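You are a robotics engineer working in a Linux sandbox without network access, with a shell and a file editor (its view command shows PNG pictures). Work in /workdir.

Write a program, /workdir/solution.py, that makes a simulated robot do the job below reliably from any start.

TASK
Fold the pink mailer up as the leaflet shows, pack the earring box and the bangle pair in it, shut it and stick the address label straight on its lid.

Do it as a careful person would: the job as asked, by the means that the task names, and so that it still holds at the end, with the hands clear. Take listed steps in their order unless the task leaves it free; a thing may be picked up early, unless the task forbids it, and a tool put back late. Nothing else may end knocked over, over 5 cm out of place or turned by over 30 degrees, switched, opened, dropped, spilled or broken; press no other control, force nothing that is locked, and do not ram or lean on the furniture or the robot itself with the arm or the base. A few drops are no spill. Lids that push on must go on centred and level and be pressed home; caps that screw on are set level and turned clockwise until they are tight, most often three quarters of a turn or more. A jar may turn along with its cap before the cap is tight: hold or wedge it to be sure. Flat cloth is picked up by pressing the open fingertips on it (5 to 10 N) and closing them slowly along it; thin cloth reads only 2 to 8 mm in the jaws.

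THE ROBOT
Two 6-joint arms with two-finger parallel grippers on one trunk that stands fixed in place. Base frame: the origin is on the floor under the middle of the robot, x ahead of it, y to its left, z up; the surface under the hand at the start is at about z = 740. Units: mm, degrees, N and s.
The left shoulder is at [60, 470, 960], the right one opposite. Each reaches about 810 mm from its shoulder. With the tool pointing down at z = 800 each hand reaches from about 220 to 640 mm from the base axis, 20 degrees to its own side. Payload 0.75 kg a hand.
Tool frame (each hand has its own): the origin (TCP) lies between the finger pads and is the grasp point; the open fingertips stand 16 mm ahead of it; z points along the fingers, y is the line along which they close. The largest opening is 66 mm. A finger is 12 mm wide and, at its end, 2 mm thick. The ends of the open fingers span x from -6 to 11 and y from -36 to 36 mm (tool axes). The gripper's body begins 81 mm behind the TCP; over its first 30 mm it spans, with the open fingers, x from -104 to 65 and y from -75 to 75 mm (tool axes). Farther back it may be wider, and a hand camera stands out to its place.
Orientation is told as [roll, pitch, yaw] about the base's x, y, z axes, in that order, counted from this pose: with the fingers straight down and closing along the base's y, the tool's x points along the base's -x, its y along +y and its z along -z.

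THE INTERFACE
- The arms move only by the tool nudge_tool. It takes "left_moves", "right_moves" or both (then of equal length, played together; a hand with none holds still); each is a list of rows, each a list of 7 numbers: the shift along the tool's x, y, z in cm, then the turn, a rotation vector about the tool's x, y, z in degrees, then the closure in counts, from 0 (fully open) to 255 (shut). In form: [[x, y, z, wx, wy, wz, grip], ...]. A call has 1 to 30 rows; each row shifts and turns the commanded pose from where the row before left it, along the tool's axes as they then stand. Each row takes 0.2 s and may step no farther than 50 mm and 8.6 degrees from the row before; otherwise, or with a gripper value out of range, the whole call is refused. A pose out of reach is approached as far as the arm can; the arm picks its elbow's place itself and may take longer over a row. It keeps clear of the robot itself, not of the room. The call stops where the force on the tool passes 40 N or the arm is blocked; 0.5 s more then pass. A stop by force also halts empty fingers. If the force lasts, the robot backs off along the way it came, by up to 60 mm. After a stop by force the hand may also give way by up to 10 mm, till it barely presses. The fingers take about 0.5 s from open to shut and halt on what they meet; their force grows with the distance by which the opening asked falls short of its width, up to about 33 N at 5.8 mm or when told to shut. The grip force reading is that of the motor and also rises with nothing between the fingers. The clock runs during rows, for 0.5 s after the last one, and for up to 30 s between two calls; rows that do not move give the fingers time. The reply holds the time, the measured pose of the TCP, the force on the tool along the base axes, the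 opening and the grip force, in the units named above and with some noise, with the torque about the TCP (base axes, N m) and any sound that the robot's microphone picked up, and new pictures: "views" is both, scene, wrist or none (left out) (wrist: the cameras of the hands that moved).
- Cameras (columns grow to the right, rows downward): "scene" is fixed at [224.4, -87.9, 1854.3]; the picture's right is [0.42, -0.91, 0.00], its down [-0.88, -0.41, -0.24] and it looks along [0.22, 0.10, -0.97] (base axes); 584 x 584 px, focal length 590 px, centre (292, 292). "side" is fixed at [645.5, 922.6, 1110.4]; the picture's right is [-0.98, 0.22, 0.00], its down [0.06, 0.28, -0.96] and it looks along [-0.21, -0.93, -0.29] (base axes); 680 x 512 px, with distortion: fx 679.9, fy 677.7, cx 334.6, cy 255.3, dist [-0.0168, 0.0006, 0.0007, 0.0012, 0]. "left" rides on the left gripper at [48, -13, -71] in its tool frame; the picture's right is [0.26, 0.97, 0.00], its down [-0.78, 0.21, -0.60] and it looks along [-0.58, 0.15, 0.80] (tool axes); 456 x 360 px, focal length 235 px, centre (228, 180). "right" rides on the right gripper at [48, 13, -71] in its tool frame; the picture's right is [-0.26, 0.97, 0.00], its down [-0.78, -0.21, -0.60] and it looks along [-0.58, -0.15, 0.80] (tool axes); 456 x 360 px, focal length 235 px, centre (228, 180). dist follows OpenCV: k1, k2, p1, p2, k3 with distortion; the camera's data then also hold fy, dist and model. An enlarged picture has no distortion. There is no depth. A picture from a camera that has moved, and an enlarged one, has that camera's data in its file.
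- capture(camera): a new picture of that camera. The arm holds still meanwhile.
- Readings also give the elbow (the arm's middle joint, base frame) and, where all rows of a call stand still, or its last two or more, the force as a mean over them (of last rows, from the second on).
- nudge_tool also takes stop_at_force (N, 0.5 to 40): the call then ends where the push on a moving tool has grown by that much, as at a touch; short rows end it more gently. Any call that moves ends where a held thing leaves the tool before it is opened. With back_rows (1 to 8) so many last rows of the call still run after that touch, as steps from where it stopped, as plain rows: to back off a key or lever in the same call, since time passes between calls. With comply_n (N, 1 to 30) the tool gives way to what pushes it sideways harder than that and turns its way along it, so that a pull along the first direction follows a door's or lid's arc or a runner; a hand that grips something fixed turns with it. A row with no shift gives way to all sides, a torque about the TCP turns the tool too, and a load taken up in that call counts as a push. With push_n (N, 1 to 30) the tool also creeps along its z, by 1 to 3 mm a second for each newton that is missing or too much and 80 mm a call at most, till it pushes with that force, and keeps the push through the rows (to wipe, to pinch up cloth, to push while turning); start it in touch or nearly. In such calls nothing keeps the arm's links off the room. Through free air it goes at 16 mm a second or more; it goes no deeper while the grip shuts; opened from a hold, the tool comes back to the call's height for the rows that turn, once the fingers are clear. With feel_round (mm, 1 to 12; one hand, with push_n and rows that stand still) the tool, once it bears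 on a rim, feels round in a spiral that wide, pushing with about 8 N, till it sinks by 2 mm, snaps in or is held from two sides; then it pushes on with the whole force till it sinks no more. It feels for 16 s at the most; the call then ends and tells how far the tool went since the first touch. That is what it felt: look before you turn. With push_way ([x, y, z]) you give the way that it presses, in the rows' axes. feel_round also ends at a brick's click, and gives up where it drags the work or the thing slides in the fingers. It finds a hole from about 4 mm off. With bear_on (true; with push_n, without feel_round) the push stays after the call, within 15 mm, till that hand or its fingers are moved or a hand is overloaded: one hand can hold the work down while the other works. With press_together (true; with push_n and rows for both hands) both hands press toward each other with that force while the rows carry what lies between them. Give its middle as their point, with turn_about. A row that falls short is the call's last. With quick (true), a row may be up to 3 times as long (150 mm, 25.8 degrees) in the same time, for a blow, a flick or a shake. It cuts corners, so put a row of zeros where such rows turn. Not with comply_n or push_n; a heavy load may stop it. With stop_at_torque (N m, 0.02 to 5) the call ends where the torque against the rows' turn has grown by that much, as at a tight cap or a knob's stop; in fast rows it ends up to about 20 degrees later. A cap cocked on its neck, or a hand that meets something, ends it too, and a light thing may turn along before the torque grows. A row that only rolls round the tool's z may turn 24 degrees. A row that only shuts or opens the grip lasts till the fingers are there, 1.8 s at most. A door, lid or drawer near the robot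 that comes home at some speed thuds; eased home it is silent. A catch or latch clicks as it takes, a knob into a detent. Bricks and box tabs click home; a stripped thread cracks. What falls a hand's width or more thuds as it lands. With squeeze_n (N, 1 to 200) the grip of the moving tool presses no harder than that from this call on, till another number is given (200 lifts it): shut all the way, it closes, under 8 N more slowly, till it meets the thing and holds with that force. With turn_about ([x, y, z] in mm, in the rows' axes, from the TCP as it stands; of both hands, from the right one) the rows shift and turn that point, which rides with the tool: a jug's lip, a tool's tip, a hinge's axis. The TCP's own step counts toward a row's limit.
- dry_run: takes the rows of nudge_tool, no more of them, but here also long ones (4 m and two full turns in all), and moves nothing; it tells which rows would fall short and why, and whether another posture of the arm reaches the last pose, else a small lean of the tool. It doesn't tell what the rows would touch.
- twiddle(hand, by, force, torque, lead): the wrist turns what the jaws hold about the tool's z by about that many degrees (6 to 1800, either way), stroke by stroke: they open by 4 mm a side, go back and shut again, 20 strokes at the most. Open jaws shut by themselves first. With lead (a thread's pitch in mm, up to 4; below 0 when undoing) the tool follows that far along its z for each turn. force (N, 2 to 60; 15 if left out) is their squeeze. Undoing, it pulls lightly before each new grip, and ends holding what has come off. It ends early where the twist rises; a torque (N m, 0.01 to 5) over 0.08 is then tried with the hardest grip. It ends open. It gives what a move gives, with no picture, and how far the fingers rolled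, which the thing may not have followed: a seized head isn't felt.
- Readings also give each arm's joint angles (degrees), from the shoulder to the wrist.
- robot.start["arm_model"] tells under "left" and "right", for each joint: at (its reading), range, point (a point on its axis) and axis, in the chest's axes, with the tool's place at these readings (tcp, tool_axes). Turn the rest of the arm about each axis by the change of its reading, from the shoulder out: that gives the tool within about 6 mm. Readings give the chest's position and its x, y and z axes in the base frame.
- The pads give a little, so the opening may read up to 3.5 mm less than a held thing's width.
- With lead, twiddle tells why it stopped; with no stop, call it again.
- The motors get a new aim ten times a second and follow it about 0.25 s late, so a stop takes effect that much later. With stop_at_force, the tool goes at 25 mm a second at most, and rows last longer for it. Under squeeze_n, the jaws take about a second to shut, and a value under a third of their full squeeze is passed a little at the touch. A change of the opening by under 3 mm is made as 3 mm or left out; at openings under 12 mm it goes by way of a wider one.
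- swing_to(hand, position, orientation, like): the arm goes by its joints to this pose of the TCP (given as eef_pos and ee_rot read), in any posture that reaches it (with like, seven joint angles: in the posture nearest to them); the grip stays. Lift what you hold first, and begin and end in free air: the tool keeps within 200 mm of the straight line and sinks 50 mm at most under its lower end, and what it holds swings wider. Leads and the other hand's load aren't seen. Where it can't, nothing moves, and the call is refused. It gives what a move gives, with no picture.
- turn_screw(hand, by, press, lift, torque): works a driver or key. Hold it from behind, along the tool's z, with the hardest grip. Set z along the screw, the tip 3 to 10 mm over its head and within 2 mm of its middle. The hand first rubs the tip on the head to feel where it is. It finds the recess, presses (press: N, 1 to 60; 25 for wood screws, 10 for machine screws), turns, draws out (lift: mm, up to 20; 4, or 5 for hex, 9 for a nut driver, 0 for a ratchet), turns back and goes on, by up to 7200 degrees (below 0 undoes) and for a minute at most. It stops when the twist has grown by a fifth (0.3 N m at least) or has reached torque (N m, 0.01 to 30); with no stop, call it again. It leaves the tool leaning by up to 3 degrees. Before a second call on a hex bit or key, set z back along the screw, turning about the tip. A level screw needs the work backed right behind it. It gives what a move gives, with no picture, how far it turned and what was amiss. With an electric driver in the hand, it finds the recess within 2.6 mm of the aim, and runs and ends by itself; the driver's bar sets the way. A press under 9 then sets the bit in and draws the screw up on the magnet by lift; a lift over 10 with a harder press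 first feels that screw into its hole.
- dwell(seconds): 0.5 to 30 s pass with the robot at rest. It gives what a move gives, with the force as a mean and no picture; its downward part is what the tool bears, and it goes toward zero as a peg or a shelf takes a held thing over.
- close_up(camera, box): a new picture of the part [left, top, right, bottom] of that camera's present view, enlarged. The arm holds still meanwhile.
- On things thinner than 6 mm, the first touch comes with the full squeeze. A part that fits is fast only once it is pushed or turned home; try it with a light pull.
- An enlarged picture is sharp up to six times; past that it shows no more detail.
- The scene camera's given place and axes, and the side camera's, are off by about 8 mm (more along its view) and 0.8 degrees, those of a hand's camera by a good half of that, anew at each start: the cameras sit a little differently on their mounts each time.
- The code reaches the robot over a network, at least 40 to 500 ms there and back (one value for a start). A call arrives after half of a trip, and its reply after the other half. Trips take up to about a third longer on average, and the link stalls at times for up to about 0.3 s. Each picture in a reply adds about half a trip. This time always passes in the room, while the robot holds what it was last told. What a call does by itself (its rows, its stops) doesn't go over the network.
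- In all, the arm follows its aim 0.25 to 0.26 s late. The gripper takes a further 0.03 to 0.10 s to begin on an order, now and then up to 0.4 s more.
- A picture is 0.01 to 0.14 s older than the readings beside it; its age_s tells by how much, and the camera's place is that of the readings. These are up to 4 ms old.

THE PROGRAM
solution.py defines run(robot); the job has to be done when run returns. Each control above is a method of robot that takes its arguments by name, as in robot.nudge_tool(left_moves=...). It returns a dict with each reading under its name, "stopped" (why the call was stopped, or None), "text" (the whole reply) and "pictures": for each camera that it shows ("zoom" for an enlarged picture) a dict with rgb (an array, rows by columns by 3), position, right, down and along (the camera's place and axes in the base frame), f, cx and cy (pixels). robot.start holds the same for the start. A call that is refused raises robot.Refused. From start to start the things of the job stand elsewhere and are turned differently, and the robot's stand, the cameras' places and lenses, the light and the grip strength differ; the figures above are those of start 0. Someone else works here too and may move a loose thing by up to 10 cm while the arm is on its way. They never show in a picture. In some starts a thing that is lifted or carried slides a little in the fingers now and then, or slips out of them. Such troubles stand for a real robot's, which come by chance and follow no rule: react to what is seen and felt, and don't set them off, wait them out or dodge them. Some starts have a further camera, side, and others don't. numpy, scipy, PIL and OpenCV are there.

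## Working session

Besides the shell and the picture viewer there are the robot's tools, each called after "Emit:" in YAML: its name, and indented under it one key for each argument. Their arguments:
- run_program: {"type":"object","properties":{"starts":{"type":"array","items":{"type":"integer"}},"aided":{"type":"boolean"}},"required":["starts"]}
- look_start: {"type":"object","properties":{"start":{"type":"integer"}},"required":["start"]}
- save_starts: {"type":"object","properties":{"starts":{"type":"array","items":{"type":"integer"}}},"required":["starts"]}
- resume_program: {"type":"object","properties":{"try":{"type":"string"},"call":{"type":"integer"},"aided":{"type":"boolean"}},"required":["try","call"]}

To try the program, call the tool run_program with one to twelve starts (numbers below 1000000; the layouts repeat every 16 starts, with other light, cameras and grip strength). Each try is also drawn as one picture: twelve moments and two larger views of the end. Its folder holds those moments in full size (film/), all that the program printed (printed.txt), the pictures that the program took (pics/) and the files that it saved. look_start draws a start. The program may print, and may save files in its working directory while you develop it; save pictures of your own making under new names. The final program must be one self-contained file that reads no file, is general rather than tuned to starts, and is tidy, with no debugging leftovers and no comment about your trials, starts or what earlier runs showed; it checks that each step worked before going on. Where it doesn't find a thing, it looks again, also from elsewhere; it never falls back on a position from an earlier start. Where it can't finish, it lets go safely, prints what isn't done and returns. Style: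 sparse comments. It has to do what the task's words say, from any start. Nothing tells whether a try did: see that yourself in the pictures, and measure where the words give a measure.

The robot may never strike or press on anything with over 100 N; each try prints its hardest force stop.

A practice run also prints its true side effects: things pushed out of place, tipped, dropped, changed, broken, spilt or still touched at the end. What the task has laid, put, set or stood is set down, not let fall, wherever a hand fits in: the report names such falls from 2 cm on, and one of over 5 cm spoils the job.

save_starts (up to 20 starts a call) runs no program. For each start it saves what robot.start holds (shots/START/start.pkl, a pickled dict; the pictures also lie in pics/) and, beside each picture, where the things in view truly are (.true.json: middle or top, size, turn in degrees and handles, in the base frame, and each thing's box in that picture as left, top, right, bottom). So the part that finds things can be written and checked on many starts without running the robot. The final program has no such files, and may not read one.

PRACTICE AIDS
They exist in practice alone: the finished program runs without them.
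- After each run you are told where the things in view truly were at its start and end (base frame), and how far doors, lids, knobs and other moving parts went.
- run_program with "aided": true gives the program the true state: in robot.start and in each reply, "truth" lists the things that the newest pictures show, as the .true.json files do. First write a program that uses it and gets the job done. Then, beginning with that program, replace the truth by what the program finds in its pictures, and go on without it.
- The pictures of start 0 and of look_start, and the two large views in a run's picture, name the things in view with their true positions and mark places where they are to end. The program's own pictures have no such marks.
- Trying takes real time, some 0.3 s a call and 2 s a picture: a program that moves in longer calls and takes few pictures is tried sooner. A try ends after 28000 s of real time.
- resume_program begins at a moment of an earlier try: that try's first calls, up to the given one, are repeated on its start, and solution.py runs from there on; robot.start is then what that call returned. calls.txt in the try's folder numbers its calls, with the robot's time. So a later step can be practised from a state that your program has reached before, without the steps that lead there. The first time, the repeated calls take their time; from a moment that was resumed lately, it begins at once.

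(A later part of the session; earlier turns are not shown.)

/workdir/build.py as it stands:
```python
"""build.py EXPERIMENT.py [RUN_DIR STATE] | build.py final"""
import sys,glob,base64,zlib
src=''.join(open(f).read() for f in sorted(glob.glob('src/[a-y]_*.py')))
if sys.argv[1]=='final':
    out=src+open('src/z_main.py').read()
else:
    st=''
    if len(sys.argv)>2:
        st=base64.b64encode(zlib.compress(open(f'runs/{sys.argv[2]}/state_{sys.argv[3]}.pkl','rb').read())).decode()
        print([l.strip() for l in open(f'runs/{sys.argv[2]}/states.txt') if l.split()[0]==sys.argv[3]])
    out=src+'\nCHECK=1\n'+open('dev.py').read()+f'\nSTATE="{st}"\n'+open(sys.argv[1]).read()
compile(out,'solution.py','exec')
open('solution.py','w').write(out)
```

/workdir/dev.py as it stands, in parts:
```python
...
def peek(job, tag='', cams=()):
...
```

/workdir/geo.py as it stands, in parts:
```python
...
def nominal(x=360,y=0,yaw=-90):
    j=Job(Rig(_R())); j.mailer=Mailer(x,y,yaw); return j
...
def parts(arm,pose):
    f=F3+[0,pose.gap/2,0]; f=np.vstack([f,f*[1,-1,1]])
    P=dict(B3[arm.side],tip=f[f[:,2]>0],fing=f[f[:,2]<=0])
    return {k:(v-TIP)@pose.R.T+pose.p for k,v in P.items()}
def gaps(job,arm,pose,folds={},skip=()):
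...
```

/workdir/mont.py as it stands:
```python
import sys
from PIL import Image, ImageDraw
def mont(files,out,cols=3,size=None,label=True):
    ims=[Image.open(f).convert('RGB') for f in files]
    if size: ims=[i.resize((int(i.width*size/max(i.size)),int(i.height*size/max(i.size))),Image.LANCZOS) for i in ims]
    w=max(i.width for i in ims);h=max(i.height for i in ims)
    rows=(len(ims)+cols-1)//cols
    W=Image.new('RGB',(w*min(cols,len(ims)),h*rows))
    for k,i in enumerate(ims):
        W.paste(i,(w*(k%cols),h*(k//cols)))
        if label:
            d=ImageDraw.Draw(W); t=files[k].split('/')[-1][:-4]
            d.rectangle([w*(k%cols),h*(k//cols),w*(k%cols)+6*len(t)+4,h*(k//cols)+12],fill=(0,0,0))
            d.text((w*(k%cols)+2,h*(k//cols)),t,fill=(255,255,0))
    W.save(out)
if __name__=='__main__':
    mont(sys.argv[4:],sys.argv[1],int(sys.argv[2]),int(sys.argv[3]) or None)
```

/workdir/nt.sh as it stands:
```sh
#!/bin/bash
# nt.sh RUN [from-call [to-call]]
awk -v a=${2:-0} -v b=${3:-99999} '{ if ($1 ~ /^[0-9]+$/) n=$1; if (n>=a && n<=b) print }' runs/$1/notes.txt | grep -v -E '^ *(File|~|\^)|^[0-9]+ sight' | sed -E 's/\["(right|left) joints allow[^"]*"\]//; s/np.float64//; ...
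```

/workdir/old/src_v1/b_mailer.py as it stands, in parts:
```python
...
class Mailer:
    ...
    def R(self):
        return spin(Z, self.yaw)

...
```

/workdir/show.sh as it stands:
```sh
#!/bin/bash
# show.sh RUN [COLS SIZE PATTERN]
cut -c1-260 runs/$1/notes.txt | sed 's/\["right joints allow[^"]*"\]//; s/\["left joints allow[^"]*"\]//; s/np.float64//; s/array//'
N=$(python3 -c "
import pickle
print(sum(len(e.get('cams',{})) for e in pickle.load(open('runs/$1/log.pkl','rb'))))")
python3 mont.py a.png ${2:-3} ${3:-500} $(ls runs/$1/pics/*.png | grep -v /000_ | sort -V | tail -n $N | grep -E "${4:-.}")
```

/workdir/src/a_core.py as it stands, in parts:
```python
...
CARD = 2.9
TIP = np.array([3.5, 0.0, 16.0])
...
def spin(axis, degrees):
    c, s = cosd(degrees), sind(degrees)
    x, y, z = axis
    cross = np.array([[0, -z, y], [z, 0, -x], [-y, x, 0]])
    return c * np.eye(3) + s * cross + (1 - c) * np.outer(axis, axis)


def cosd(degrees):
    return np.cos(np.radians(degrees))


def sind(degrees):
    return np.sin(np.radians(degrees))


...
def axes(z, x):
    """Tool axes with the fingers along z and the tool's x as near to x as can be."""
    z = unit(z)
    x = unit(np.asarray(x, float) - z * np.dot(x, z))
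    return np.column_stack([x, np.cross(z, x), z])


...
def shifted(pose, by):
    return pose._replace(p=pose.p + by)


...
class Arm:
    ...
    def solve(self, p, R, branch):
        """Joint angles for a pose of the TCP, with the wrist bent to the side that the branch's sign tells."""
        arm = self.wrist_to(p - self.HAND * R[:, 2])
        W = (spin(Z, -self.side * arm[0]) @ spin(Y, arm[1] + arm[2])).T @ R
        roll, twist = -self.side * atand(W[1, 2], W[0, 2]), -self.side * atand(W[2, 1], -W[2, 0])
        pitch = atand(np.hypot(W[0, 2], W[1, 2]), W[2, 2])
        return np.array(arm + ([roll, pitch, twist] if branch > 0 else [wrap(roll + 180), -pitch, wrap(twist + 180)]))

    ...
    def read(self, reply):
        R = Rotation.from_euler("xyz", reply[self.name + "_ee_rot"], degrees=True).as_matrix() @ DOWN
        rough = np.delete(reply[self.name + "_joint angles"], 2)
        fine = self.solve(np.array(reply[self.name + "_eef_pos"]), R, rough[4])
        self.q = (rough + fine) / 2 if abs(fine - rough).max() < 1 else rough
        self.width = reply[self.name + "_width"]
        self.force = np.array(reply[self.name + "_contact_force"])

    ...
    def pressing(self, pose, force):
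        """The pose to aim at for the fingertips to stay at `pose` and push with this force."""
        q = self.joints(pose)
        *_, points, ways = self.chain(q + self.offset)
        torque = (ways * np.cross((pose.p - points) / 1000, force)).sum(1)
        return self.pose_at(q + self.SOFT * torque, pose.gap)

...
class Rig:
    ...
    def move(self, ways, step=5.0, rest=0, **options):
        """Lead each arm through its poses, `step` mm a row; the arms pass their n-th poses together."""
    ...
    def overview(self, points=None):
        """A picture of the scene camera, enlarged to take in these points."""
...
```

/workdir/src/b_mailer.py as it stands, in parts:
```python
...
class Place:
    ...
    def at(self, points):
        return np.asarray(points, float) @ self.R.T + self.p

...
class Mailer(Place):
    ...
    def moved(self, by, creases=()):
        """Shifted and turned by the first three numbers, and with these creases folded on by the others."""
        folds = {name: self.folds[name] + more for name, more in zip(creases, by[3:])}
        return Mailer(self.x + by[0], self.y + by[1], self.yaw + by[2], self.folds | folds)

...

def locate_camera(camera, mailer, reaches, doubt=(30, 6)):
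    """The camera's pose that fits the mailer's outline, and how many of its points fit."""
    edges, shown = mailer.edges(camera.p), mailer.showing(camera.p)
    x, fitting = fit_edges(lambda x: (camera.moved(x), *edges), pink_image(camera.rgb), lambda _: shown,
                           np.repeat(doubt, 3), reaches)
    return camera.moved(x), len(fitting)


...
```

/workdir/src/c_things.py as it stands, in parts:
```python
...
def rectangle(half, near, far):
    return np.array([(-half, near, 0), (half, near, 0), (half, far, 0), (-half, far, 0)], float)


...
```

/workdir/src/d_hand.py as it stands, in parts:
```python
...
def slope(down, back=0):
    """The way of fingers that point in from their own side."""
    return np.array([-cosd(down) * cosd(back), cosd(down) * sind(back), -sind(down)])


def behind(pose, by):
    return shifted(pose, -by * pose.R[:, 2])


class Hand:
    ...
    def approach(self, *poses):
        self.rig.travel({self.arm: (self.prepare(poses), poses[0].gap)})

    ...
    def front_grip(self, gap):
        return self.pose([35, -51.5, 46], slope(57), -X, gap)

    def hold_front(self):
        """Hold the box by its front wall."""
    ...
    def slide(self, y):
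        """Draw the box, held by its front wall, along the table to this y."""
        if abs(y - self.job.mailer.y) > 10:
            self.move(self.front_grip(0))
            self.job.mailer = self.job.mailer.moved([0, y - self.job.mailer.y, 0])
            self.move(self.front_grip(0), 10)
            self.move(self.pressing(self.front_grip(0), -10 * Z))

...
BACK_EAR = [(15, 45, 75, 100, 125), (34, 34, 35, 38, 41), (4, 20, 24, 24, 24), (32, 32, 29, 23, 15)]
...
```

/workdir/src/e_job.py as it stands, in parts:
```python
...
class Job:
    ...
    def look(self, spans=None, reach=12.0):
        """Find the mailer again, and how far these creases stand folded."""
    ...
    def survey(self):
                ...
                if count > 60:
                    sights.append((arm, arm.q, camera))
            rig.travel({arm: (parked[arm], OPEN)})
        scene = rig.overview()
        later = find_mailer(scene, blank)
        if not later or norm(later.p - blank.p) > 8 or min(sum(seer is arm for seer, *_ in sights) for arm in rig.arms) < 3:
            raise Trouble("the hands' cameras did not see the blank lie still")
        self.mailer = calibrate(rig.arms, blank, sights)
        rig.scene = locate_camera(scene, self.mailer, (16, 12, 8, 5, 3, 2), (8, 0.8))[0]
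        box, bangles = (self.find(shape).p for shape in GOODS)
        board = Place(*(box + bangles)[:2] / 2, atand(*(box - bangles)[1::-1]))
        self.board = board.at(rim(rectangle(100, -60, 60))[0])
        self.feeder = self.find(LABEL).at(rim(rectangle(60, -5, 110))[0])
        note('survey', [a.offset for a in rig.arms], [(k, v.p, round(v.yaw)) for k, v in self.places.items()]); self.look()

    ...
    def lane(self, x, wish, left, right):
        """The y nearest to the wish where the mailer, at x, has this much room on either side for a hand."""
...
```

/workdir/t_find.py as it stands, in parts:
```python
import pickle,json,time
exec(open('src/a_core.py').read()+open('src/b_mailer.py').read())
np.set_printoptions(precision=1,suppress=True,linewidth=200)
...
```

```bash
cd /workdir && cat > t18.py <<'EOF'
from geo import *
from scipy.spatial import cKDTree
job=nominal(360,-20); H=job.left; arm=H.arm
HOLD=cKDTree(np.vstack(list(parts(job.right.arm,job.right.front_grip(2)).values())))
def pushing(angle,down,back,roll,z,clear=0,wall=86,out=None):
    end=1
    along=np.array([cosd(angle),-end*sind(angle),0]); face=np.array([sind(angle),end*cosd(angle),0])
    x=spin(slope(down,back),roll)@axes(slope(down,back),Y)[:,0]
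    tool=abs(face@axes(slope(down,back),x)); clear+=CARD/2+5*tool[0]+2.4*tool[1]
    hinge=[80,end*(51.5+z*cosd(wall)),z]
    return H.pose(hinge+(out or np.interp(angle,(45,100),(31,35)))*along+clear*face,slope(down,back),x)
def cost(angle,*p,show=False):
    pose=pushing(angle,*p); W={}
    lean=20*max(cosd(angle-15),0)*np.clip((angle+10)/35,0,1)
    for B,dy in ((88+lean,5),(80,-4)):
        g=gaps(job,arm,shifted(pose,job.mailer.R@[0,dy,0]),{'back':B,'front':89,('front ear',-1):-15,('back ear',-1):angle},skip=('tip','Lbe'))
        for k,v in g.items(): W[k]=min(W.get(k,99),v)
    g=gaps(job,arm,pose,{'back':86,'front':89,('back ear',-1):angle},skip=('tip',))
    for k,v in g.items():
        if k[1]=='Lbe': W[k]=v+(10 if k[0]=='fing' else 0)
    W['hold',0]=HOLD.query(np.vstack(list(parts(arm,pose).values()))[::7])[0].min()
    if show: print(angle,p,np.round(arm.solve(pose.p-pose.R@TIP,pose.R,1)),' '.join(f'{a}:{b}={v:.0f}' for (a,b),v in sorted(W.items(),key=lambda t:t[1]) if v<20))
    return min(W.values())
if __name__=='__main__':
    T=BACK_EAR
    for a in (5,25,45,60,75,90,105,125,145,160):
        d,b,z=(np.interp(a,T[0],r) for r in T[1:]); cost(a,d,b,0,z,show=True)
    for r in (-20,20):
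      for a in (5,25,45,60,75,90,105,125,145,160):
        d,b,z=(np.interp(a,T[0],r) for r in T[1:]); cost(a,d,b,r,z,show=True)
EOF
time python3 t18.py
```

```text
5 (np.float64(34.0), np.float64(4.0), 0, np.float64(32.0)) [ 30.  41. 108.  99.  44. 126.] fing:Lbe=7
25 (np.float64(34.0), np.float64(9.333333333333332), 0, np.float64(32.0)) [ 33.  38. 114. 111.  41. 117.] fing:Lbe=9
45 (np.float64(34.0), np.float64(20.0), 0, np.float64(32.0)) [ 38.  36. 120. 134.  37.  99.] fing:Lbe=10 rail:Li=16 rail:Lw=17 rail:table=18 fing:Lw=19
60 (np.float64(34.5), np.float64(22.0), 0, np.float64(30.5)) [ 41.  36. 121. 140.  36.  95.] fing:Lbe=12 rail:Li=15 rail:Lw=15 fing:Lw=16 rail:table=18
75 (np.float64(35.0), np.float64(24.0), 0, np.float64(29.0)) [ 44.  36. 121. 146.  34.  91.] rail:Lw=12 rail:Li=14 fing:Lbe=15 fing:Lw=16 rail:table=17
90 (np.float64(36.8), np.float64(24.0), 0, np.float64(25.4)) [ 45.  36. 119. 147.  31.  91.] rail:Li=14 rail:table=17 rail:Lw=17 fing:Lbe=18
105 (np.float64(38.6), np.float64(24.0), 0, np.float64(21.4)) [ 47.  37. 117. 146.  28.  93.] rail:Li=14 rail:table=17 d405:Lfe=17 fing:Lbe=19 fing:Lo=19
125 (np.float64(41.0), np.float64(24.0), 0, np.float64(15.0)) [ 48.  38. 113. 143.  23.  96.] d405:Lfe=7 rail:Li=13 fing:floor=14 fing:Lo=14 rail:table=16 fing:table=17 rail:Lfe=17 fing:Lbe=18
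145 (np.float64(41.0), np.float64(24.0), 0, np.float64(15.0)) [ 48.  39. 111. 141.  22.  98.] d405:Lfe=0 rail:Li=13 fing:floor=14 fing:B=15 rail:table=16 cam:Lw=16 rail:Lt=17 fing:table=17 fing:Lo=17 fing:Lbe=17 rail:Lw=18 rail:Lfe=18 fing:lid=19 fing:Lw=19 rail:lid=20
160 (np.float64(41.0), np.float64(24.0), 0, np.float64(15.0)) [ 48.  40. 109. 139.  21. 101.] d405:Lfe=-5 fing:B=8 rail:Lw=10 cam:Lw=11 fing:lid=12 rail:lid=12 fing:Lw=12 rail:Li=13 fing:floor=14 rail:Lt=14 d405:F=15 fing:Lbe=15 rail:table=16 fing:table=17 rail:Lo=18 fing:Lo=18
5 (np.float64(34.0), np.float64(4.0), -20, np.float64(32.0)) [ 30.  41. 108.  99.  44. 106.] fing:Lbe=8 rail:table=16
25 (np.float64(34.0), np.float64(9.333333333333332), -20, np.float64(32.0)) [ 33.  39. 114. 111.  41.  96.] fing:Lbe=7 rail:table=15
45 (np.float64(34.0), np.float64(20.0), -20, np.float64(32.0)) [ 38.  36. 120. 134.  37.  79.] fing:Lbe=10 rail:table=15 fing:Lw=17 rail:Li=17 rail:Lw=18
60 (np.float64(34.5), np.float64(22.0), -20, np.float64(30.5)) [ 41.  36. 121. 140.  36.  75.] fing:Lw=13 fing:Lbe=13 rail:Li=14 rail:table=15 rail:Lw=15
75 (np.float64(35.0), np.float64(24.0), -20, np.float64(29.0)) [ 44.  36. 121. 147.  35.  71.] rail:Li=12 rail:table=15 fing:Lbe=16 d405:table=18
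90 (np.float64(36.8), np.float64(24.0), -20, np.float64(25.4)) [ 45.  36. 119. 147.  31.  71.] rail:Li=12 rail:table=15 fing:Lfe=17 d405:table=18 fing:Lbe=18
105 (np.float64(38.6), np.float64(24.0), -20, np.float64(21.4)) [ 47.  37. 117. 146.  28.  72.] cam:Lw=11 rail:Li=12 fing:Lfe=14 rail:table=15 d405:table=17 fing:Lo=17 d405:Lfe=18 fing:Lbe=19
125 (np.float64(41.0), np.float64(24.0), -20, np.float64(15.0)) [ 48.  38. 114. 144.  23.  76.] cam:Lw=2 d405:Lfe=7 rail:Li=12 fing:Lo=12 fing:floor=12 fing:Lfe=14 fing:F=14 rail:table=14 fing:table=15 d405:table=15 rail:Lfe=18 fing:Lbe=19 fing:B=19
145 (np.float64(41.0), np.float64(24.0), -20, np.float64(15.0)) [ 48.  39. 111. 141.  22.  78.] cam:Lw=-4 d405:Lfe=-2 rail:Li=12 fing:floor=12 fing:B=12 fing:Lo=14 rail:table=14 rail:Lfe=15 fing:table=15 d405:table=15 fing:Lbe=18 fing:F=19 fing:Lfe=19 rail:Lw=20
160 (np.float64(41.0), np.float64(24.0), -20, np.float64(15.0)) [ 48.  40. 109. 139.  21.  81.] d405:Lfe=-7 cam:Lw=-6 fing:B=5 rail:Li=12 rail:Lw=12 fing:floor=12 rail:table=14 fing:Lo=14 fing:table=15 d405:table=15 fing:Lbe=16 fing:Lw=16 fing:lid=17 rail:Lfe=18
5 (np.float64(34.0), np.float64(4.0), 20, np.float64(32.0)) [ 30.  40. 108.  99.  44. 146.] fing:Lbe=6 rail:table=18 fing:Lw=18
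25 (np.float64(34.0), np.float64(9.333333333333332), 20, np.float64(32.0)) [ 33.  38. 114. 110.  41. 137.] fing:Lbe=8 fing:Lw=14 rail:table=19
45 (np.float64(34.0), np.float64(20.0), 20, np.float64(32.0)) [ 39.  36. 120. 134.  37. 119.] fing:Lbe=10 fing:Lw=15 rail:Lw=18
60 (np.float64(34.5), np.float64(22.0), 20, np.float64(30.5)) [ 41.  36. 121. 140.  36. 115.] fing:Lbe=11 rail:Lw=16 fing:Lw=18 rail:Li=20
75 (np.float64(35.0), np.float64(24.0), 20, np.float64(29.0)) [ 44.  36. 121. 146.  34. 111.] rail:Lw=13 fing:Lbe=13 rail:Li=18 fing:Lw=19
90 (np.float64(36.8), np.float64(24.0), 20, np.float64(25.4)) [ 45.  36. 119. 147.  31. 112.] rail:Lw=6 fing:Lbe=16 rail:Li=18
105 (np.float64(38.6), np.float64(24.0), 20, np.float64(21.4)) [ 47.  37. 117. 146.  28. 113.] rail:Lw=7 fing:Lbe=18 rail:Li=18 fing:Lfe=19
125 (np.float64(41.0), np.float64(24.0), 20, np.float64(15.0)) [ 48.  38. 113. 143.  23. 116.] rail:Lw=2 rail:Lfe=10 d405:Lfe=15 fing:Lo=16 fing:floor=16 rail:Li=18 fing:Lbe=18 fing:B=19 fing:Lw=19 fing:table=19 fing:Lfe=19
145 (np.float64(41.0), np.float64(24.0), 20, np.float64(15.0)) [ 48.  39. 111. 141.  22. 119.] rail:Lw=-23 rail:Lfe=6 d405:Lfe=8 fing:B=12 fing:Lw=12 fing:lid=16 fing:floor=16 fing:Lbe=16 fing:Lo=17 rail:lid=17 rail:Li=18 fing:table=19
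160 (np.float64(41.0), np.float64(24.0), 20, np.float64(15.0)) [ 48.  40. 108. 139.  21. 121.] rail:Lw=-26 d405:Lfe=5 fing:B=5 fing:Lw=5 fing:lid=7 rail:Lfe=9 rail:lid=10 body:Lw=13 fing:Lbe=14 d405:F=15 fing:floor=16 rail:Li=18 fing:table=19 fing:Lo=19 rail:Lt=20
real	0m2.025s
user	0m1.915s
sys	0m0.156s
```

```bash
cd /workdir && python3 - <<'EOF'
p='src/e_job.py'; s=open(p).read()
s=s.replace("rig.scene = locate_camera(scene, self.mailer, (16, 12, 8, 5, 3, 2), (8, 0.8))[0]",
"""rig.scene = locate_camera(scene, self.mailer, (16, 12, 8, 5, 3, 2))[0]
        close = locate_camera(rig.overview(self.mailer.at(rectangle(230, -130, 290))), self.mailer, (4, 3, 2))[0]
        rig.scene = rig.scene._replace(R=close.R, p=close.p)""")
open(p,'w').write(s)
p='src/b_mailer.py'; s=open(p).read()
s=s.replace("def locate_camera(camera, mailer, reaches, doubt=(30, 6)):","def locate_camera(camera, mailer, reaches):")
s=s.replace("np.repeat(doubt, 3), reaches)","np.repeat((30, 6), 3), reaches)")
open(p,'w').write(s)
EOF
cat > x/e48.py <<'EOF'
def experiment(job):
    rig=job.rig; H=job.left; end=1
    rig.scene=rig.scene.moved(np.r_[rig.scene.R@[3.56,16.52,10.27],rig.scene.R@[.85,-.23,.01]])
    job.look({'back':(60,100),'front':(60,100)}); job.right.hold_front(); job.right.slide(job.lane(360,-20,242,234))
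    job.look({"back": (60, 100),('back ear',-1):(-30,130),('front ear',-1):(-30,130)}); job.mark('held')
    wall=job.mailer.folds['back']
    def pushing(angle, clear=0):
        table = BACK_EAR
        down, back, z = (np.interp(angle, table[0], row) for row in table[1:])
        along = np.array([cosd(angle), -end * sind(angle), 0])
        face = np.array([sind(angle), end * cosd(angle), 0])
        tool = abs(face @ axes(slope(down, back), Y))
        clear += CARD / 2 + 5 * tool[0] + 2.4 * tool[1]
        hinge = [80, end * (51.5 + z * cosd(wall)), z]
        return H.pose(hinge + np.interp(angle, (45, 100), (31, 35)) * along + clear * face, slope(down, back), Y)
    angles = np.linspace(5, 160, 10)
    H.approach(behind(pushing(-12, 22), 55), *map(pushing, angles)); H.move(pushing(-12, 22), 14)
    box=[[-190,-40,0],[-190,90,0],[-20,-40,150],[-20,90,150]]
    for a in angles[:7]:
        H.move(H.pressing(pushing(a), -2.5 * np.array([sind(a), end * cosd(a), 0])),7)
        job.peek(f'a={a:.0f}',('side',box))
EOF
python3 build.py x/e48.py 047_start0 s3
```

```text
['s3 146']
```

Emit:
resume_program:
  try: "047_start0"
  call: 146
  aided: true

```text
start 0: the program ran to its end; ended at 372 s after 32 calls; force stops 0; side effects: mailer front is still touched; mailer left back ear is still touched; picture: runs/048_start0/film.png
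truly, at the start (base frame, mm): pink mailer middle [354.0, 76.0, 741.0], turned -108.0 degrees; earring box middle [540.0, 393.0, 760.0], turned 6.0 degrees; pink mailer inside top [357.0, 74.0, 743.0], turned -108.0 degrees; bangle pair middle [540.0, 288.0, 761.0], turned 0.0 degrees; address label middle [378.0, -346.0, 815.0], turned -68.0 degrees; pink mailer right wall top middle [307.0, -67.0, 741.0], turned to -0.0 degrees (shut 90.0, open 0.0); pink mailer right inner wall middle [296.0, -99.0, 741.0], turned to -0.0 degrees (shut 90.0, open 0.0); pink mailer right outer wall middle [318.0, -34.0, 741.0], turned to -0.0 degrees (shut 90.0, open 0.0); pink mailer right front ear middle [244.0, 4.0, 741.0], turned to -0.0 degrees (shut 90.0, open 0.0); pink mailer right back ear middle [399.0, -47.0, 741.0], turned to 0.0 degrees (shut 90.0, open 0.0); pink mailer front wall middle [275.0, 101.0, 741.0], turned to 0.0 degrees (shut 90.0, open 0.0); pink mailer back wall middle [433.0, 50.0, 741.0], turned to -0.0 degrees (shut 90.0, open 0.0); pink mailer right lid wing middle [480.0, -66.0, 741.0], turned to 0.0 degrees (shut 90.0, open 0.0); pink mailer lid middle [510.0, 24.0, 741.0], turned to -0.0 degrees (shut 90.0, open 0.0); pink mailer left inner wall middle [411.0, 250.0, 741.0], turned to -0.0 degrees (shut 90.0, open 0.0); pink mailer left wall top middle [400.0, 218.0, 741.0], turned to -0.0 degrees (shut 90.0, open 0.0)
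truly, at the end (base frame, mm): pink mailer middle [363.0, -23.0, 742.0], turned -91.0 degrees; earring box middle [540.0, 393.0, 760.0], turned 6.0 degrees; pink mailer inside top [367.0, -23.0, 743.0], turned -91.0 degrees; bangle pair middle [540.0, 288.0, 761.0], turned 0.0 degrees; address label middle [378.0, -346.0, 815.0], turned -68.0 degrees; pink mailer left back ear middle [399.0, 50.0, 774.0], turned to 105.5 degrees (shut 90.0, open 0.0); pink mailer left outer wall middle [365.0, 92.0, 742.0], turned to 0.0 degrees (shut 90.0, open 0.0); pink mailer front wall middle [312.0, -22.0, 773.0], turned to 90.3 degrees (shut 90.0, open 0.0); pink mailer right front ear middle [302.0, -123.0, 772.0], turned to -18.5 degrees (shut 90.0, open 0.0); pink mailer left front ear middle [309.0, 80.0, 772.0], turned to -12.3 degrees (shut 90.0, open 0.0); pink mailer left wall top middle [366.0, 127.0, 742.0], turned to 0.6 degrees (shut 90.0, open 0.0); pink mailer back wall middle [419.0, -24.0, 773.0], turned to 81.9 degrees (shut 90.0, open 0.0); pink mailer left lid wing middle [432.0, 71.0, 853.0], turned to 0.0 degrees (shut 90.0, open 0.0); pink mailer right outer wall middle [361.0, -138.0, 742.0], turned to 0.4 degrees (shut 90.0, open 0.0); pink mailer left inner wall middle [367.0, 161.0, 742.0], turned to 0.2 degrees (shut 90.0, open 0.0); pink mailer right back ear middle [421.0, -126.0, 771.0], turned to -10.3 degrees (shut 90.0, open 0.0)
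truly, parts that move: pink mailer right wall top turns from 90 (shut) to 0 (open) degrees: -0 at the start, -0.5 to 2.7 on the way, -0.1 at the end; pink mailer right inner wall turns from 90 (shut) to 0 (open) degrees: -0 at the start, -0 to 4.3 on the way, 0.2 at the end; pink mailer right outer wall turns from 90 (shut) to 0 (open) degrees: -0 at the start, -9.7 to 4.8 on the way, 0.4 at the end; pink mailer right front ear turns from 90 (shut) to 0 (open) degrees: -0 at the start, -37.2 to 2.6 on the way, -18.5 at the end; pink mailer right back ear turns from 90 (shut) to 0 (open) degrees: 0 at the start, -23.4 to 0.5 on the way, -10.3 at the end; pink mailer front wall turns from 90 (shut) to 0 (open) degrees: 0 at the start, 0 to 148.5 on the way, 90.3 at the end; pink mailer back wall turns from 90 (shut) to 0 (open) degrees: -0 at the start, -0.1 to 146.4 on the way, 81.9 at the end; pink mailer right lid wing turns from 90 (shut) to 0 (open) degrees: 0 at the start, -1.1 to 0 on the way, -1 at the end
```

```bash
cd /workdir; ./nt.sh 048_start0; ./show.sh 048_start0 4 480 >/dev/null; python3 mont.py a.png 4 480 $(ls runs/048_start0/pics/*.png | sort -V | tail -n 14)
```

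```text
147 look 363 -22 -91.5 s=0.59 B=85 T: Lbe=-13 Rw=-1 | [-1.3 0.6 1. ] 1 0
155 look 363 -22 -91.4 s=0.67 B=84 Lbe=-13 Lfe=-12 T: B=84 Lfe=-12 Rbe=-10 Rfe=-19 Rw=-1 | [-1.4 0.7 2. ] 0 0
158 a=5 L [-109.8 56.5 31.2] miss [-2. 4.4 0.9] w 0.0 F [2 3 -2] | R [34. -52.4 46.2] miss [-8.5 5. 14.1] w 2.4 F [0 1 13] 
160  T: B=91 Lbe=11 Lfe=-12 Rfe=-18 | [-1.4 0.7 2. ] 0 0
161 a=22 L [-108.7 44.9 31.3] miss [-2. 2.6 0.4] w 0.0 F [1 3 -3] 
163  T: B=96 Lbe=22 Lfe=-12 Rfe=-18 | [-1.4 0.7 2. ] 0 0
164 a=39 L [-110.6 44.1 33.9] miss [-7.7 10.4 2.2] w 0.0 F [0 5 -2] 
166  T: B=96 Lbe=24 Lfe=-12 Rfe=-18 | [-1.4 0.7 3. ] 0 2
167 a=57 L [-112.4 44. 34. ] miss [-15. 18.2 2.6] w 0.0 F [-4 6 0] 
169  T: B=96 Lbe=25 Lfe=-12 Rfe=-18 | [-1.4 -0.3 3. ] 0 2
170 a=74 L [-112.4 44.5 31.9] miss [-23.2 24.6 1.3] w 0.0 F [-10 5 1] | R [34.4 -52. 46.7] miss [-8.1 5.3 14.6] w 2.4 F [3 0 16] 
172  T: B=96 Lbe=27 Lfe=-12 Rfe=-18 | [-0.4 -0.3 2. ] 0 0
173 a=91 L [-81.6 19.3 27.3] miss [-2.8 2.4 -0. ] w 0.0 F [-3 -1 0] | R [35.3 -52.1 46.3] miss [-7.2 5.2 14.1] w 2.4 F [1 0 13] 
175  T: B=86 Lbe=92 Lfe=-12 Rbe=-10 Rfe=-18 | [0.6 -0.2 2. ] 0 0
176 a=108 L [-71.5 19.5 21.5] miss [-3. 0.9 -1.6] w 0.0 F [-3 -2 2] 
178  T: B=82 Lbe=105 Lfe=-12 Rbe=-10 Rfe=-18 | [0.6 -0.2 2. ] 0 0
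```

View /workdir/a.png

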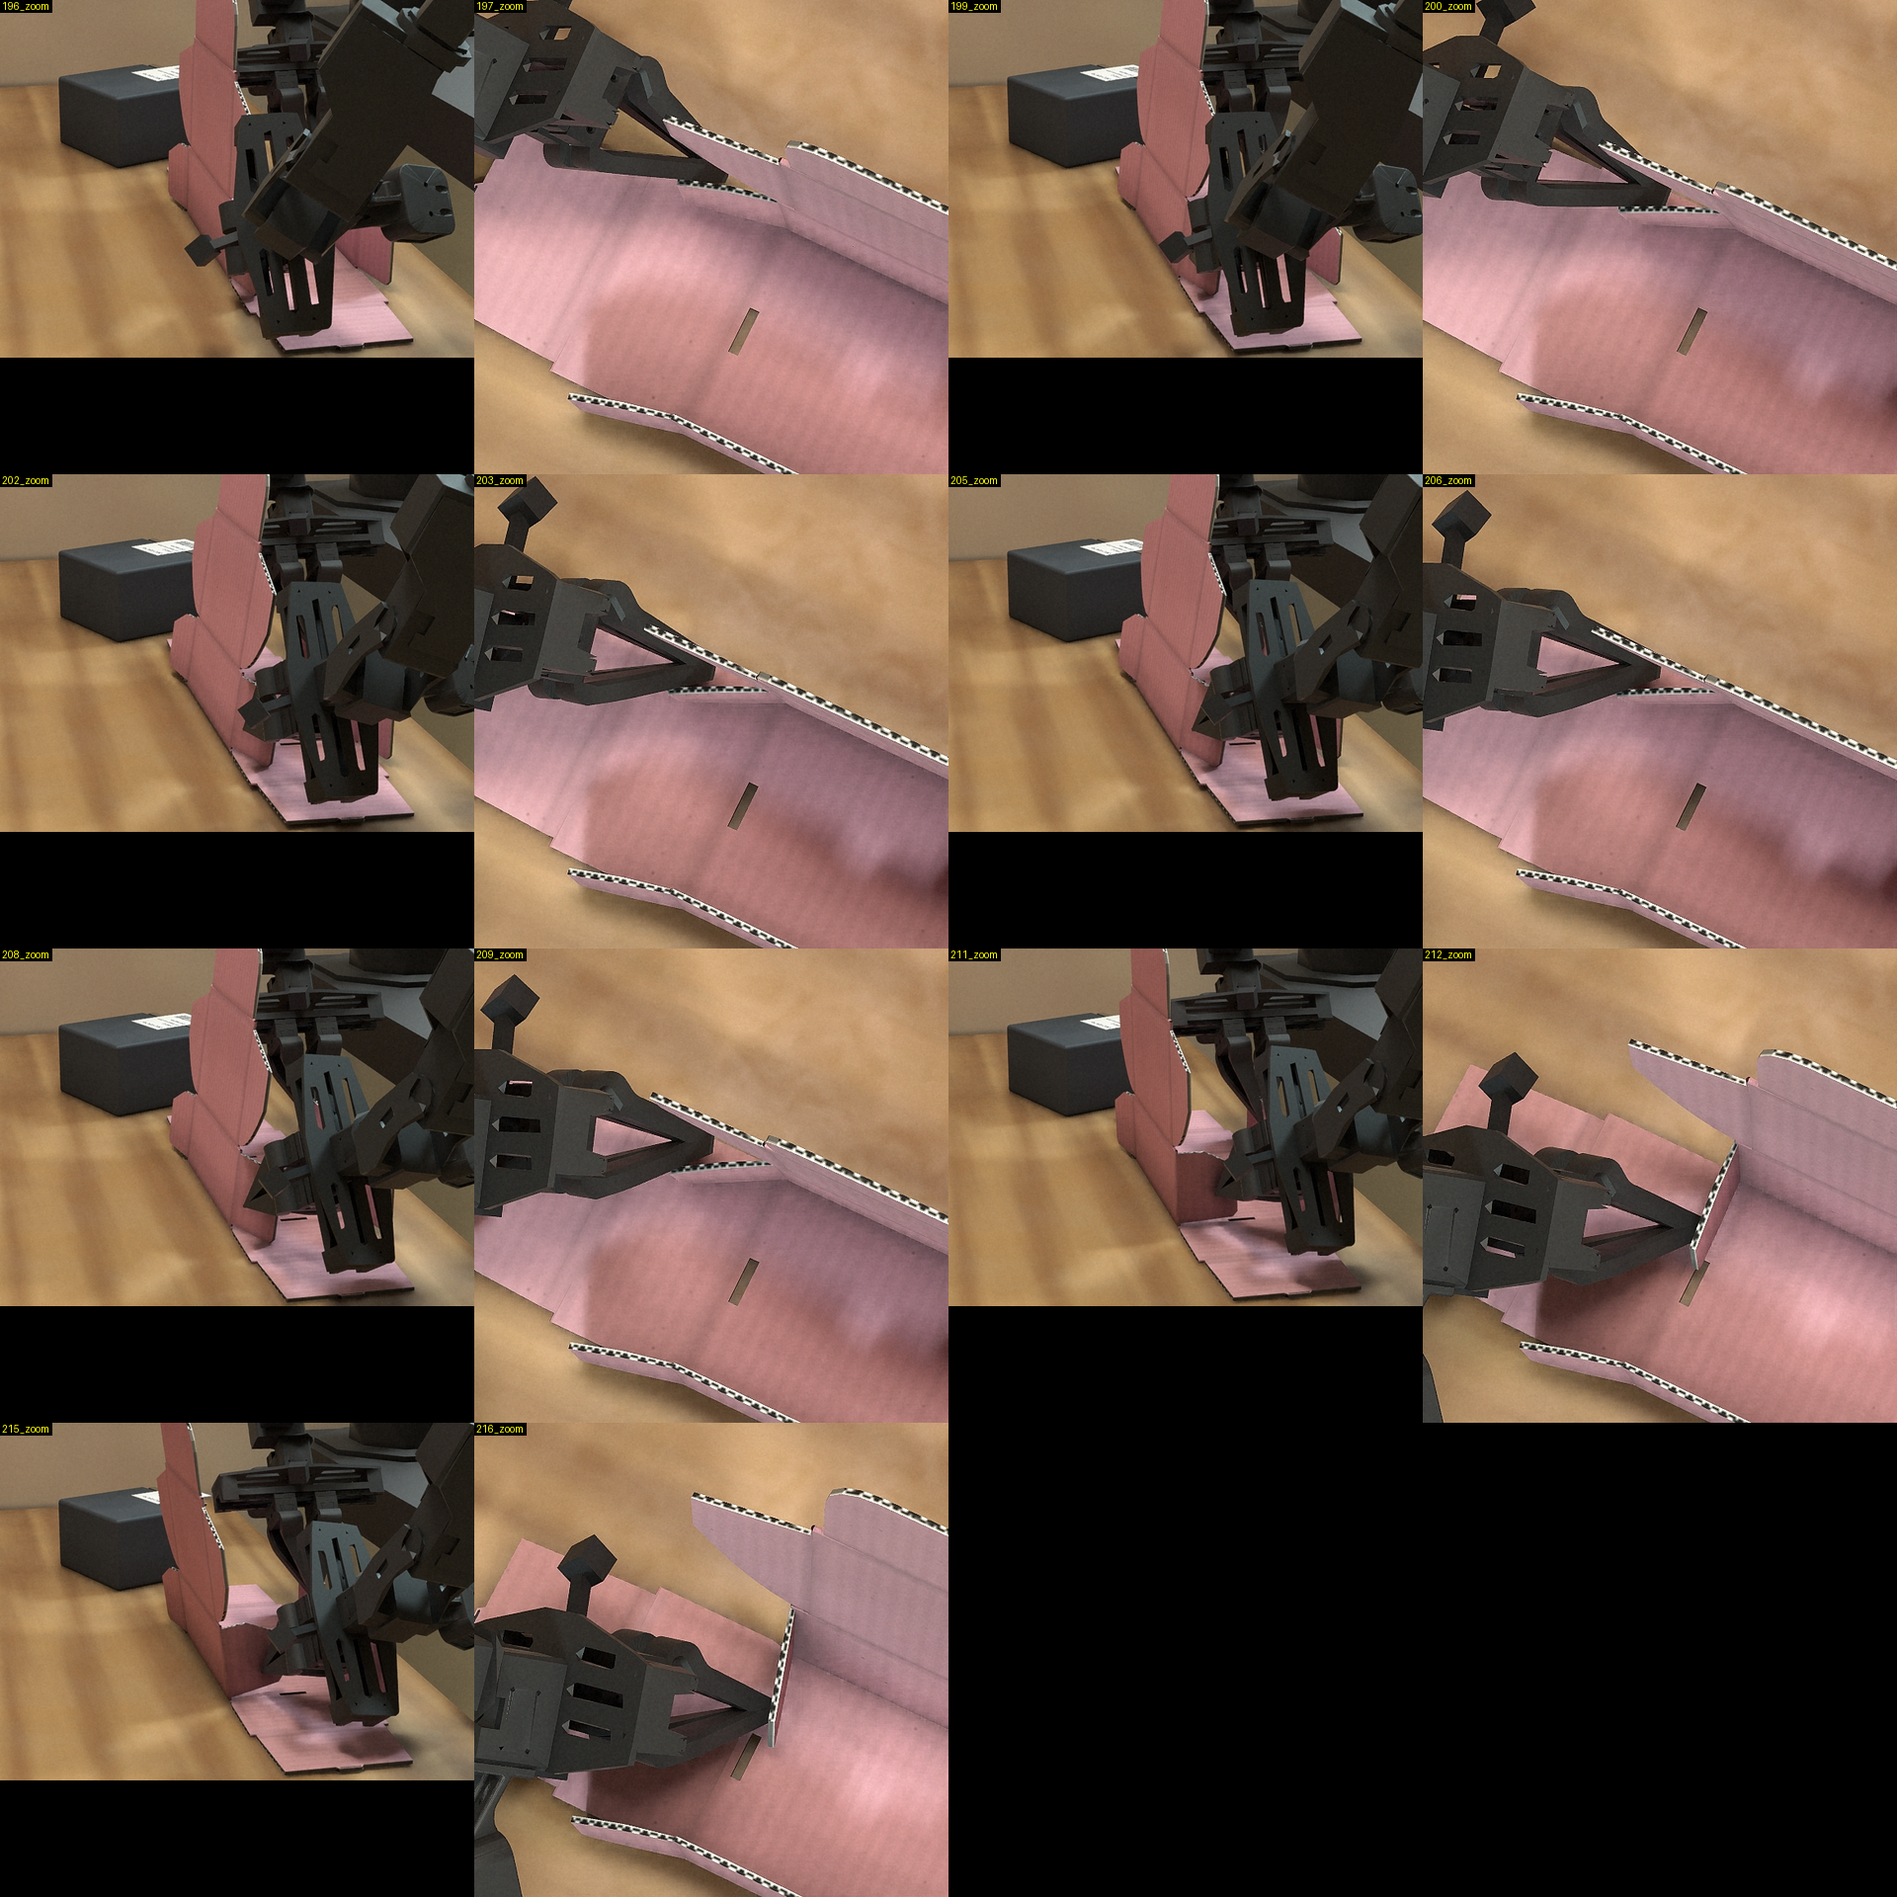

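```bash
cd /workdir && sed -i 's/lean=20\*max/lean=9*max/; s/for B,dy in ((88+lean,5),(80,-4))/for B,dy in ((87+lean,5),(82-8*max(-cosd(angle),0),-4))/' t18.py && cat > t19.py <<'EOF'
from t18 import *
import itertools
for a in map(int,sys.argv[1:]):
    res=[]
    for d,b,r in itertools.product((38,41,44,48),(-10,0,10,18,26,34),(-30,-15,0,12)):
        if b>a-5 or (a>80 and b<10): continue
        res.append((cost(a,d,b,r,12),d,b,r))
    for c,d,b,r in sorted(res)[::-1][:4]: cost(a,d,b,r,12,show=True)
    print()
EOF
(python3 t19.py 5 25 45 65 > m1.txt & python3 t19.py 90 125 160 > m2.txt; wait); cat m1.txt m2.txt | cut -c1-170
```

```text
5 (38, -10, -15, 12) [ 29.  46.  97.  78.  50. 129.] fing:Lbe=3 rail:table=8 rail:Lw=11 fing:Lo=11 fing:Lt=13 fing:table=14 fing:Li=14
5 (38, -10, -30, 12) [ 29.  46.  97.  78.  50. 114.] fing:Lbe=3 rail:table=4 fing:Lo=9 fing:Lt=10 fing:Li=11 fing:table=12 rail:Lw=15
5 (41, -10, -15, 12) [ 30.  45.  97.  74.  48. 133.] fing:Lbe=2 rail:Lw=5 fing:Lo=12 fing:Lt=15 fing:table=15 rail:table=15 fing:Li=16
5 (41, -10, -30, 12) [ 30.  45.  97.  74.  48. 118.] fing:Lbe=2 fing:Lo=10 rail:Lw=11 rail:table=11 fing:Lt=12 fing:table=13 fing:Li=13

25 (38, -10, 0, 12) [ 30.  45. 100.  79.  49. 142.] fing:Lbe=10 rail:table=10 rail:Lw=12 fing:Lo=12 fing:table=14 fing:Lt=16 fing:Li=18
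25 (41, -10, -30, 12) [ 30.  44. 100.  76.  47. 116.] rail:Lw=10 fing:Lbe=10 fing:Lo=10 rail:table=11 fing:Lt=12 fing:table=13 fing:Li=14
25 (38, -10, -15, 12) [ 30.  45. 100.  79.  49. 127.] rail:Lw=8 rail:table=8 fing:Lbe=10 fing:Lo=11 fing:Lt=13 fing:table=14 fing:Li=15
25 (38, -10, 12, 12) [ 30.  45. 100.  79.  49. 154.] rail:table=7 fing:Lbe=10 fing:Lo=10 rail:Lw=12 fing:table=13 fing:Lt=14 fing:Li=16

45 (48, 18, -30, 12) [ 41.  36. 113. 107.  21.  93.] fing:Lbe=10 rail:Lw=11 fing:Lo=12 fing:table=14 fing:Lt=17 cam:Lw=17 fing:Li=19 fing:Lw=19
45 (44, 10, -30, 12) [ 37.  38. 112. 102.  30.  96.] fing:Lbe=10 rail:Lw=10 fing:Lo=10 fing:table=13 fing:Lt=14 fing:Li=16 rail:table=18 d405:table=18 d405:Li=20 fing:Lw=
45 (38, 10, 12, 12) [ 36.  40. 114. 112.  37. 128.] fing:Lbe=10 rail:table=10 rail:Lw=11 fing:Lo=12 rail:Li=12 fing:table=15 fing:Lt=16 fing:Li=17
45 (38, 0, 0, 12) [ 33.  42. 108.  95.  42. 129.] rail:Lw=10 fing:Lbe=10 fing:Lo=12 rail:table=13 fing:table=15 rail:Li=16 fing:Lt=17 fing:Li=19

65 (48, 18, -30, 12) [ 43.  36. 114. 111.  21.  92.] fing:Lo=12 fing:Lbe=12 cam:Lw=13 fing:table=14 rail:Lw=18 fing:Lt=19
65 (48, 18, -15, 12) [ 43.  36. 114. 110.  21. 107.] fing:Lbe=11 rail:Lw=12 fing:Lo=12 fing:table=15
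65 (48, 10, -30, 12) [ 40.  37. 111.  95.  26. 105.] cam:Lw=11 rail:Lw=12 fing:Lo=12 fing:Lbe=13 fing:table=15 fing:Lt=19
65 (48, 26, -15, 12) [ 45.  35. 116. 131.  16.  89.] fing:Lbe=11 fing:Lo=12 fing:table=15 rail:Lw=19

90 (48, 18, 0, 12) [ 45.  36. 113. 112.  19. 123.] fing:Lo=14 rail:Lw=15 fing:Lbe=15 fing:table=17
90 (48, 26, 0, 12) [ 48.  35. 114. 134.  15. 103.] fing:Lo=13 fing:Lbe=15 fing:table=16
90 (48, 34, 12, 12) [ 51.  35. 115. 164.  13.  88.] fing:Lbe=13 fing:Lo=14 fing:table=17 rail:Lw=19 d405:Lfe=19 fing:floor=20
90 (48, 34, 0, 12) [ 51.  35. 115. 164.  13.  75.] fing:Lo=13 fing:Lbe=14 fing:table=15 fing:Lfe=16 fing:F=17 d405:Lfe=17 fing:floor=20

125 (48, 18, 0, 12) [ 47.  38. 109. 107.  17. 129.] fing:floor=14 fing:Lo=14 d405:Lfe=14 cam:Lw=15 fing:Lbe=16 rail:Lw=16 fing:table=17 rail:lid=18
125 (48, 26, 12, 12) [ 49.  37. 110. 129.  13. 121.] rail:Lw=12 d405:Lfe=13 rail:Lfe=14 fing:floor=15 rail:lid=15 fing:Lo=16 fing:Lbe=16 fing:table=17
125 (44, 18, 0, 12) [ 46.  38. 111. 122.  22. 115.] d405:Lfe=11 fing:floor=12 fing:Lo=13 fing:table=15 fing:Lbe=17 rail:Li=17 rail:Lw=17
125 (44, 26, 12, 12) [ 49.  38. 112. 144.  18. 108.] rail:Lfe=11 d405:Lfe=11 fing:floor=13 fing:Lo=14 rail:Lw=15 fing:table=16 fing:Lbe=17

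160 (48, 34, 12, 12) [ 52.  39. 106. 158.   7.  94.] d405:Lfe=6 cam:Lw=8 rail:lid=8 d405:F=8 rail:Lfe=8 fing:B=9 rail:Lw=10 fing:lid=13 fing:floor=14 fing:Lw=14 fing:Lbe=
160 (44, 34, 12, 12) [ 52.  39. 108. 168.  14.  86.] rail:Lfe=5 d405:Lfe=8 d405:F=8 fing:B=9 rail:lid=11 rail:Lw=11 fing:floor=12 rail:F=14 fing:lid=14 fing:Lw=15 cam:Lw=
160 (41, 34, 0, 12) [ 52.  40. 110. 170.  19.  73.] d405:Lfe=3 rail:Lfe=8 rail:Lt=8 rail:Li=8 cam:Lw=9 fing:floor=10 d405:F=10 rail:Lo=10 fing:B=10 rail:table=11 rail:F=1
160 (41, 34, 12, 12) [ 52.  40. 110. 170.  19.  85.] rail:Lfe=3 d405:Lfe=9 d405:F=9 fing:B=9 rail:Lo=11 fing:floor=11 rail:Lt=12 rail:F=13 rail:Lw=13 rail:table=14 rail:l
```

```bash
cd /workdir && cat > t19.py <<'EOF'
from t18 import *
T=[(10, 30, 50, 75, 100, 125), (38, 38, 39, 41, 43, 44), (0, 4, 19, 26, 26, 24), (13, 13, 14, 14, 14, 14)]
for a in (5,22,39,48,57,66,74,91,108,125,143,160):
    d,b,z=(round(float(np.interp(a,T[0],r))) for r in T[1:]); cost(a,d,b,0,z,show=True)
EOF
python3 t19.py | cut -c1-170
```

```text
5 (38, 0, 0, 13) [ 31.  43. 104.  91.  43. 133.] fing:Lbe=1 fing:Lo=13 rail:table=14 rail:Lw=16 fing:table=16 fing:Lt=17 fing:Li=19
22 (38, 2, 0, 13) [ 32.  42. 108.  96.  41. 129.] fing:Lbe=4 rail:table=13 fing:Lo=13 rail:Lw=15 fing:table=16 fing:Lt=17 fing:Li=18 rail:Li=20
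39 (38, 11, 0, 13) [ 35.  39. 114. 113.  36. 115.] fing:Lbe=5 rail:table=10 rail:Lw=12 fing:Lo=12 rail:Li=13 fing:table=15 fing:Lt=17 fing:Li=18
48 (39, 18, 0, 14) [ 39.  38. 117. 127.  32. 104.] fing:Lbe=6 rail:Lw=7 rail:Li=10 rail:table=11 fing:Lo=13 fing:table=16 fing:Lt=18
57 (40, 21, 0, 14) [ 41.  37. 118. 134.  30. 100.] rail:Lw=3 fing:Lbe=10 rail:Li=10 fing:Lo=13 rail:table=13 fing:table=16 fing:Lt=20
66 (40, 23, 0, 14) [ 43.  37. 119. 140.  29.  95.] rail:Lw=10 rail:Li=10 fing:Lbe=12 rail:table=13 fing:Lo=13 fing:table=16
74 (41, 26, 0, 14) [ 45.  36. 119. 147.  26.  90.] rail:Li=11 fing:Lo=13 fing:Lbe=14 rail:table=14 fing:table=16 rail:Lw=18
91 (42, 26, 0, 14) [ 47.  36. 117. 148.  24.  91.] fing:Lo=13 rail:Li=13 fing:table=16 fing:Lbe=16 rail:table=16 d405:Lfe=19
108 (43, 25, 0, 14) [ 48.  37. 115. 144.  21.  95.] fing:Lo=13 d405:Lfe=14 fing:floor=14 rail:Li=16 fing:table=16 fing:Lbe=18 fing:F=18 fing:Lfe=18 rail:table=19
125 (44, 24, 0, 14) [ 48.  37. 112. 137.  19. 101.] d405:Lfe=8 fing:floor=14 fing:Lo=14 fing:table=17 fing:Lbe=17 rail:Li=18 cam:Lw=18 rail:Lfe=19
143 (44, 24, 0, 14) [ 48.  38. 110. 135.  18. 104.] d405:Lfe=3 cam:Lw=12 fing:floor=14 fing:B=16 fing:Lbe=16 fing:table=17 fing:Lo=17 rail:Li=18 rail:Lfe=19 rail:Lw=19
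160 (44, 24, 0, 14) [ 48.  39. 107. 131.  17. 108.] d405:Lfe=-3 cam:Lw=7 fing:B=8 rail:Lw=11 fing:lid=12 rail:lid=13 fing:Lw=13 fing:floor=14 d405:F=14 fing:Lbe=15 fing:t
```

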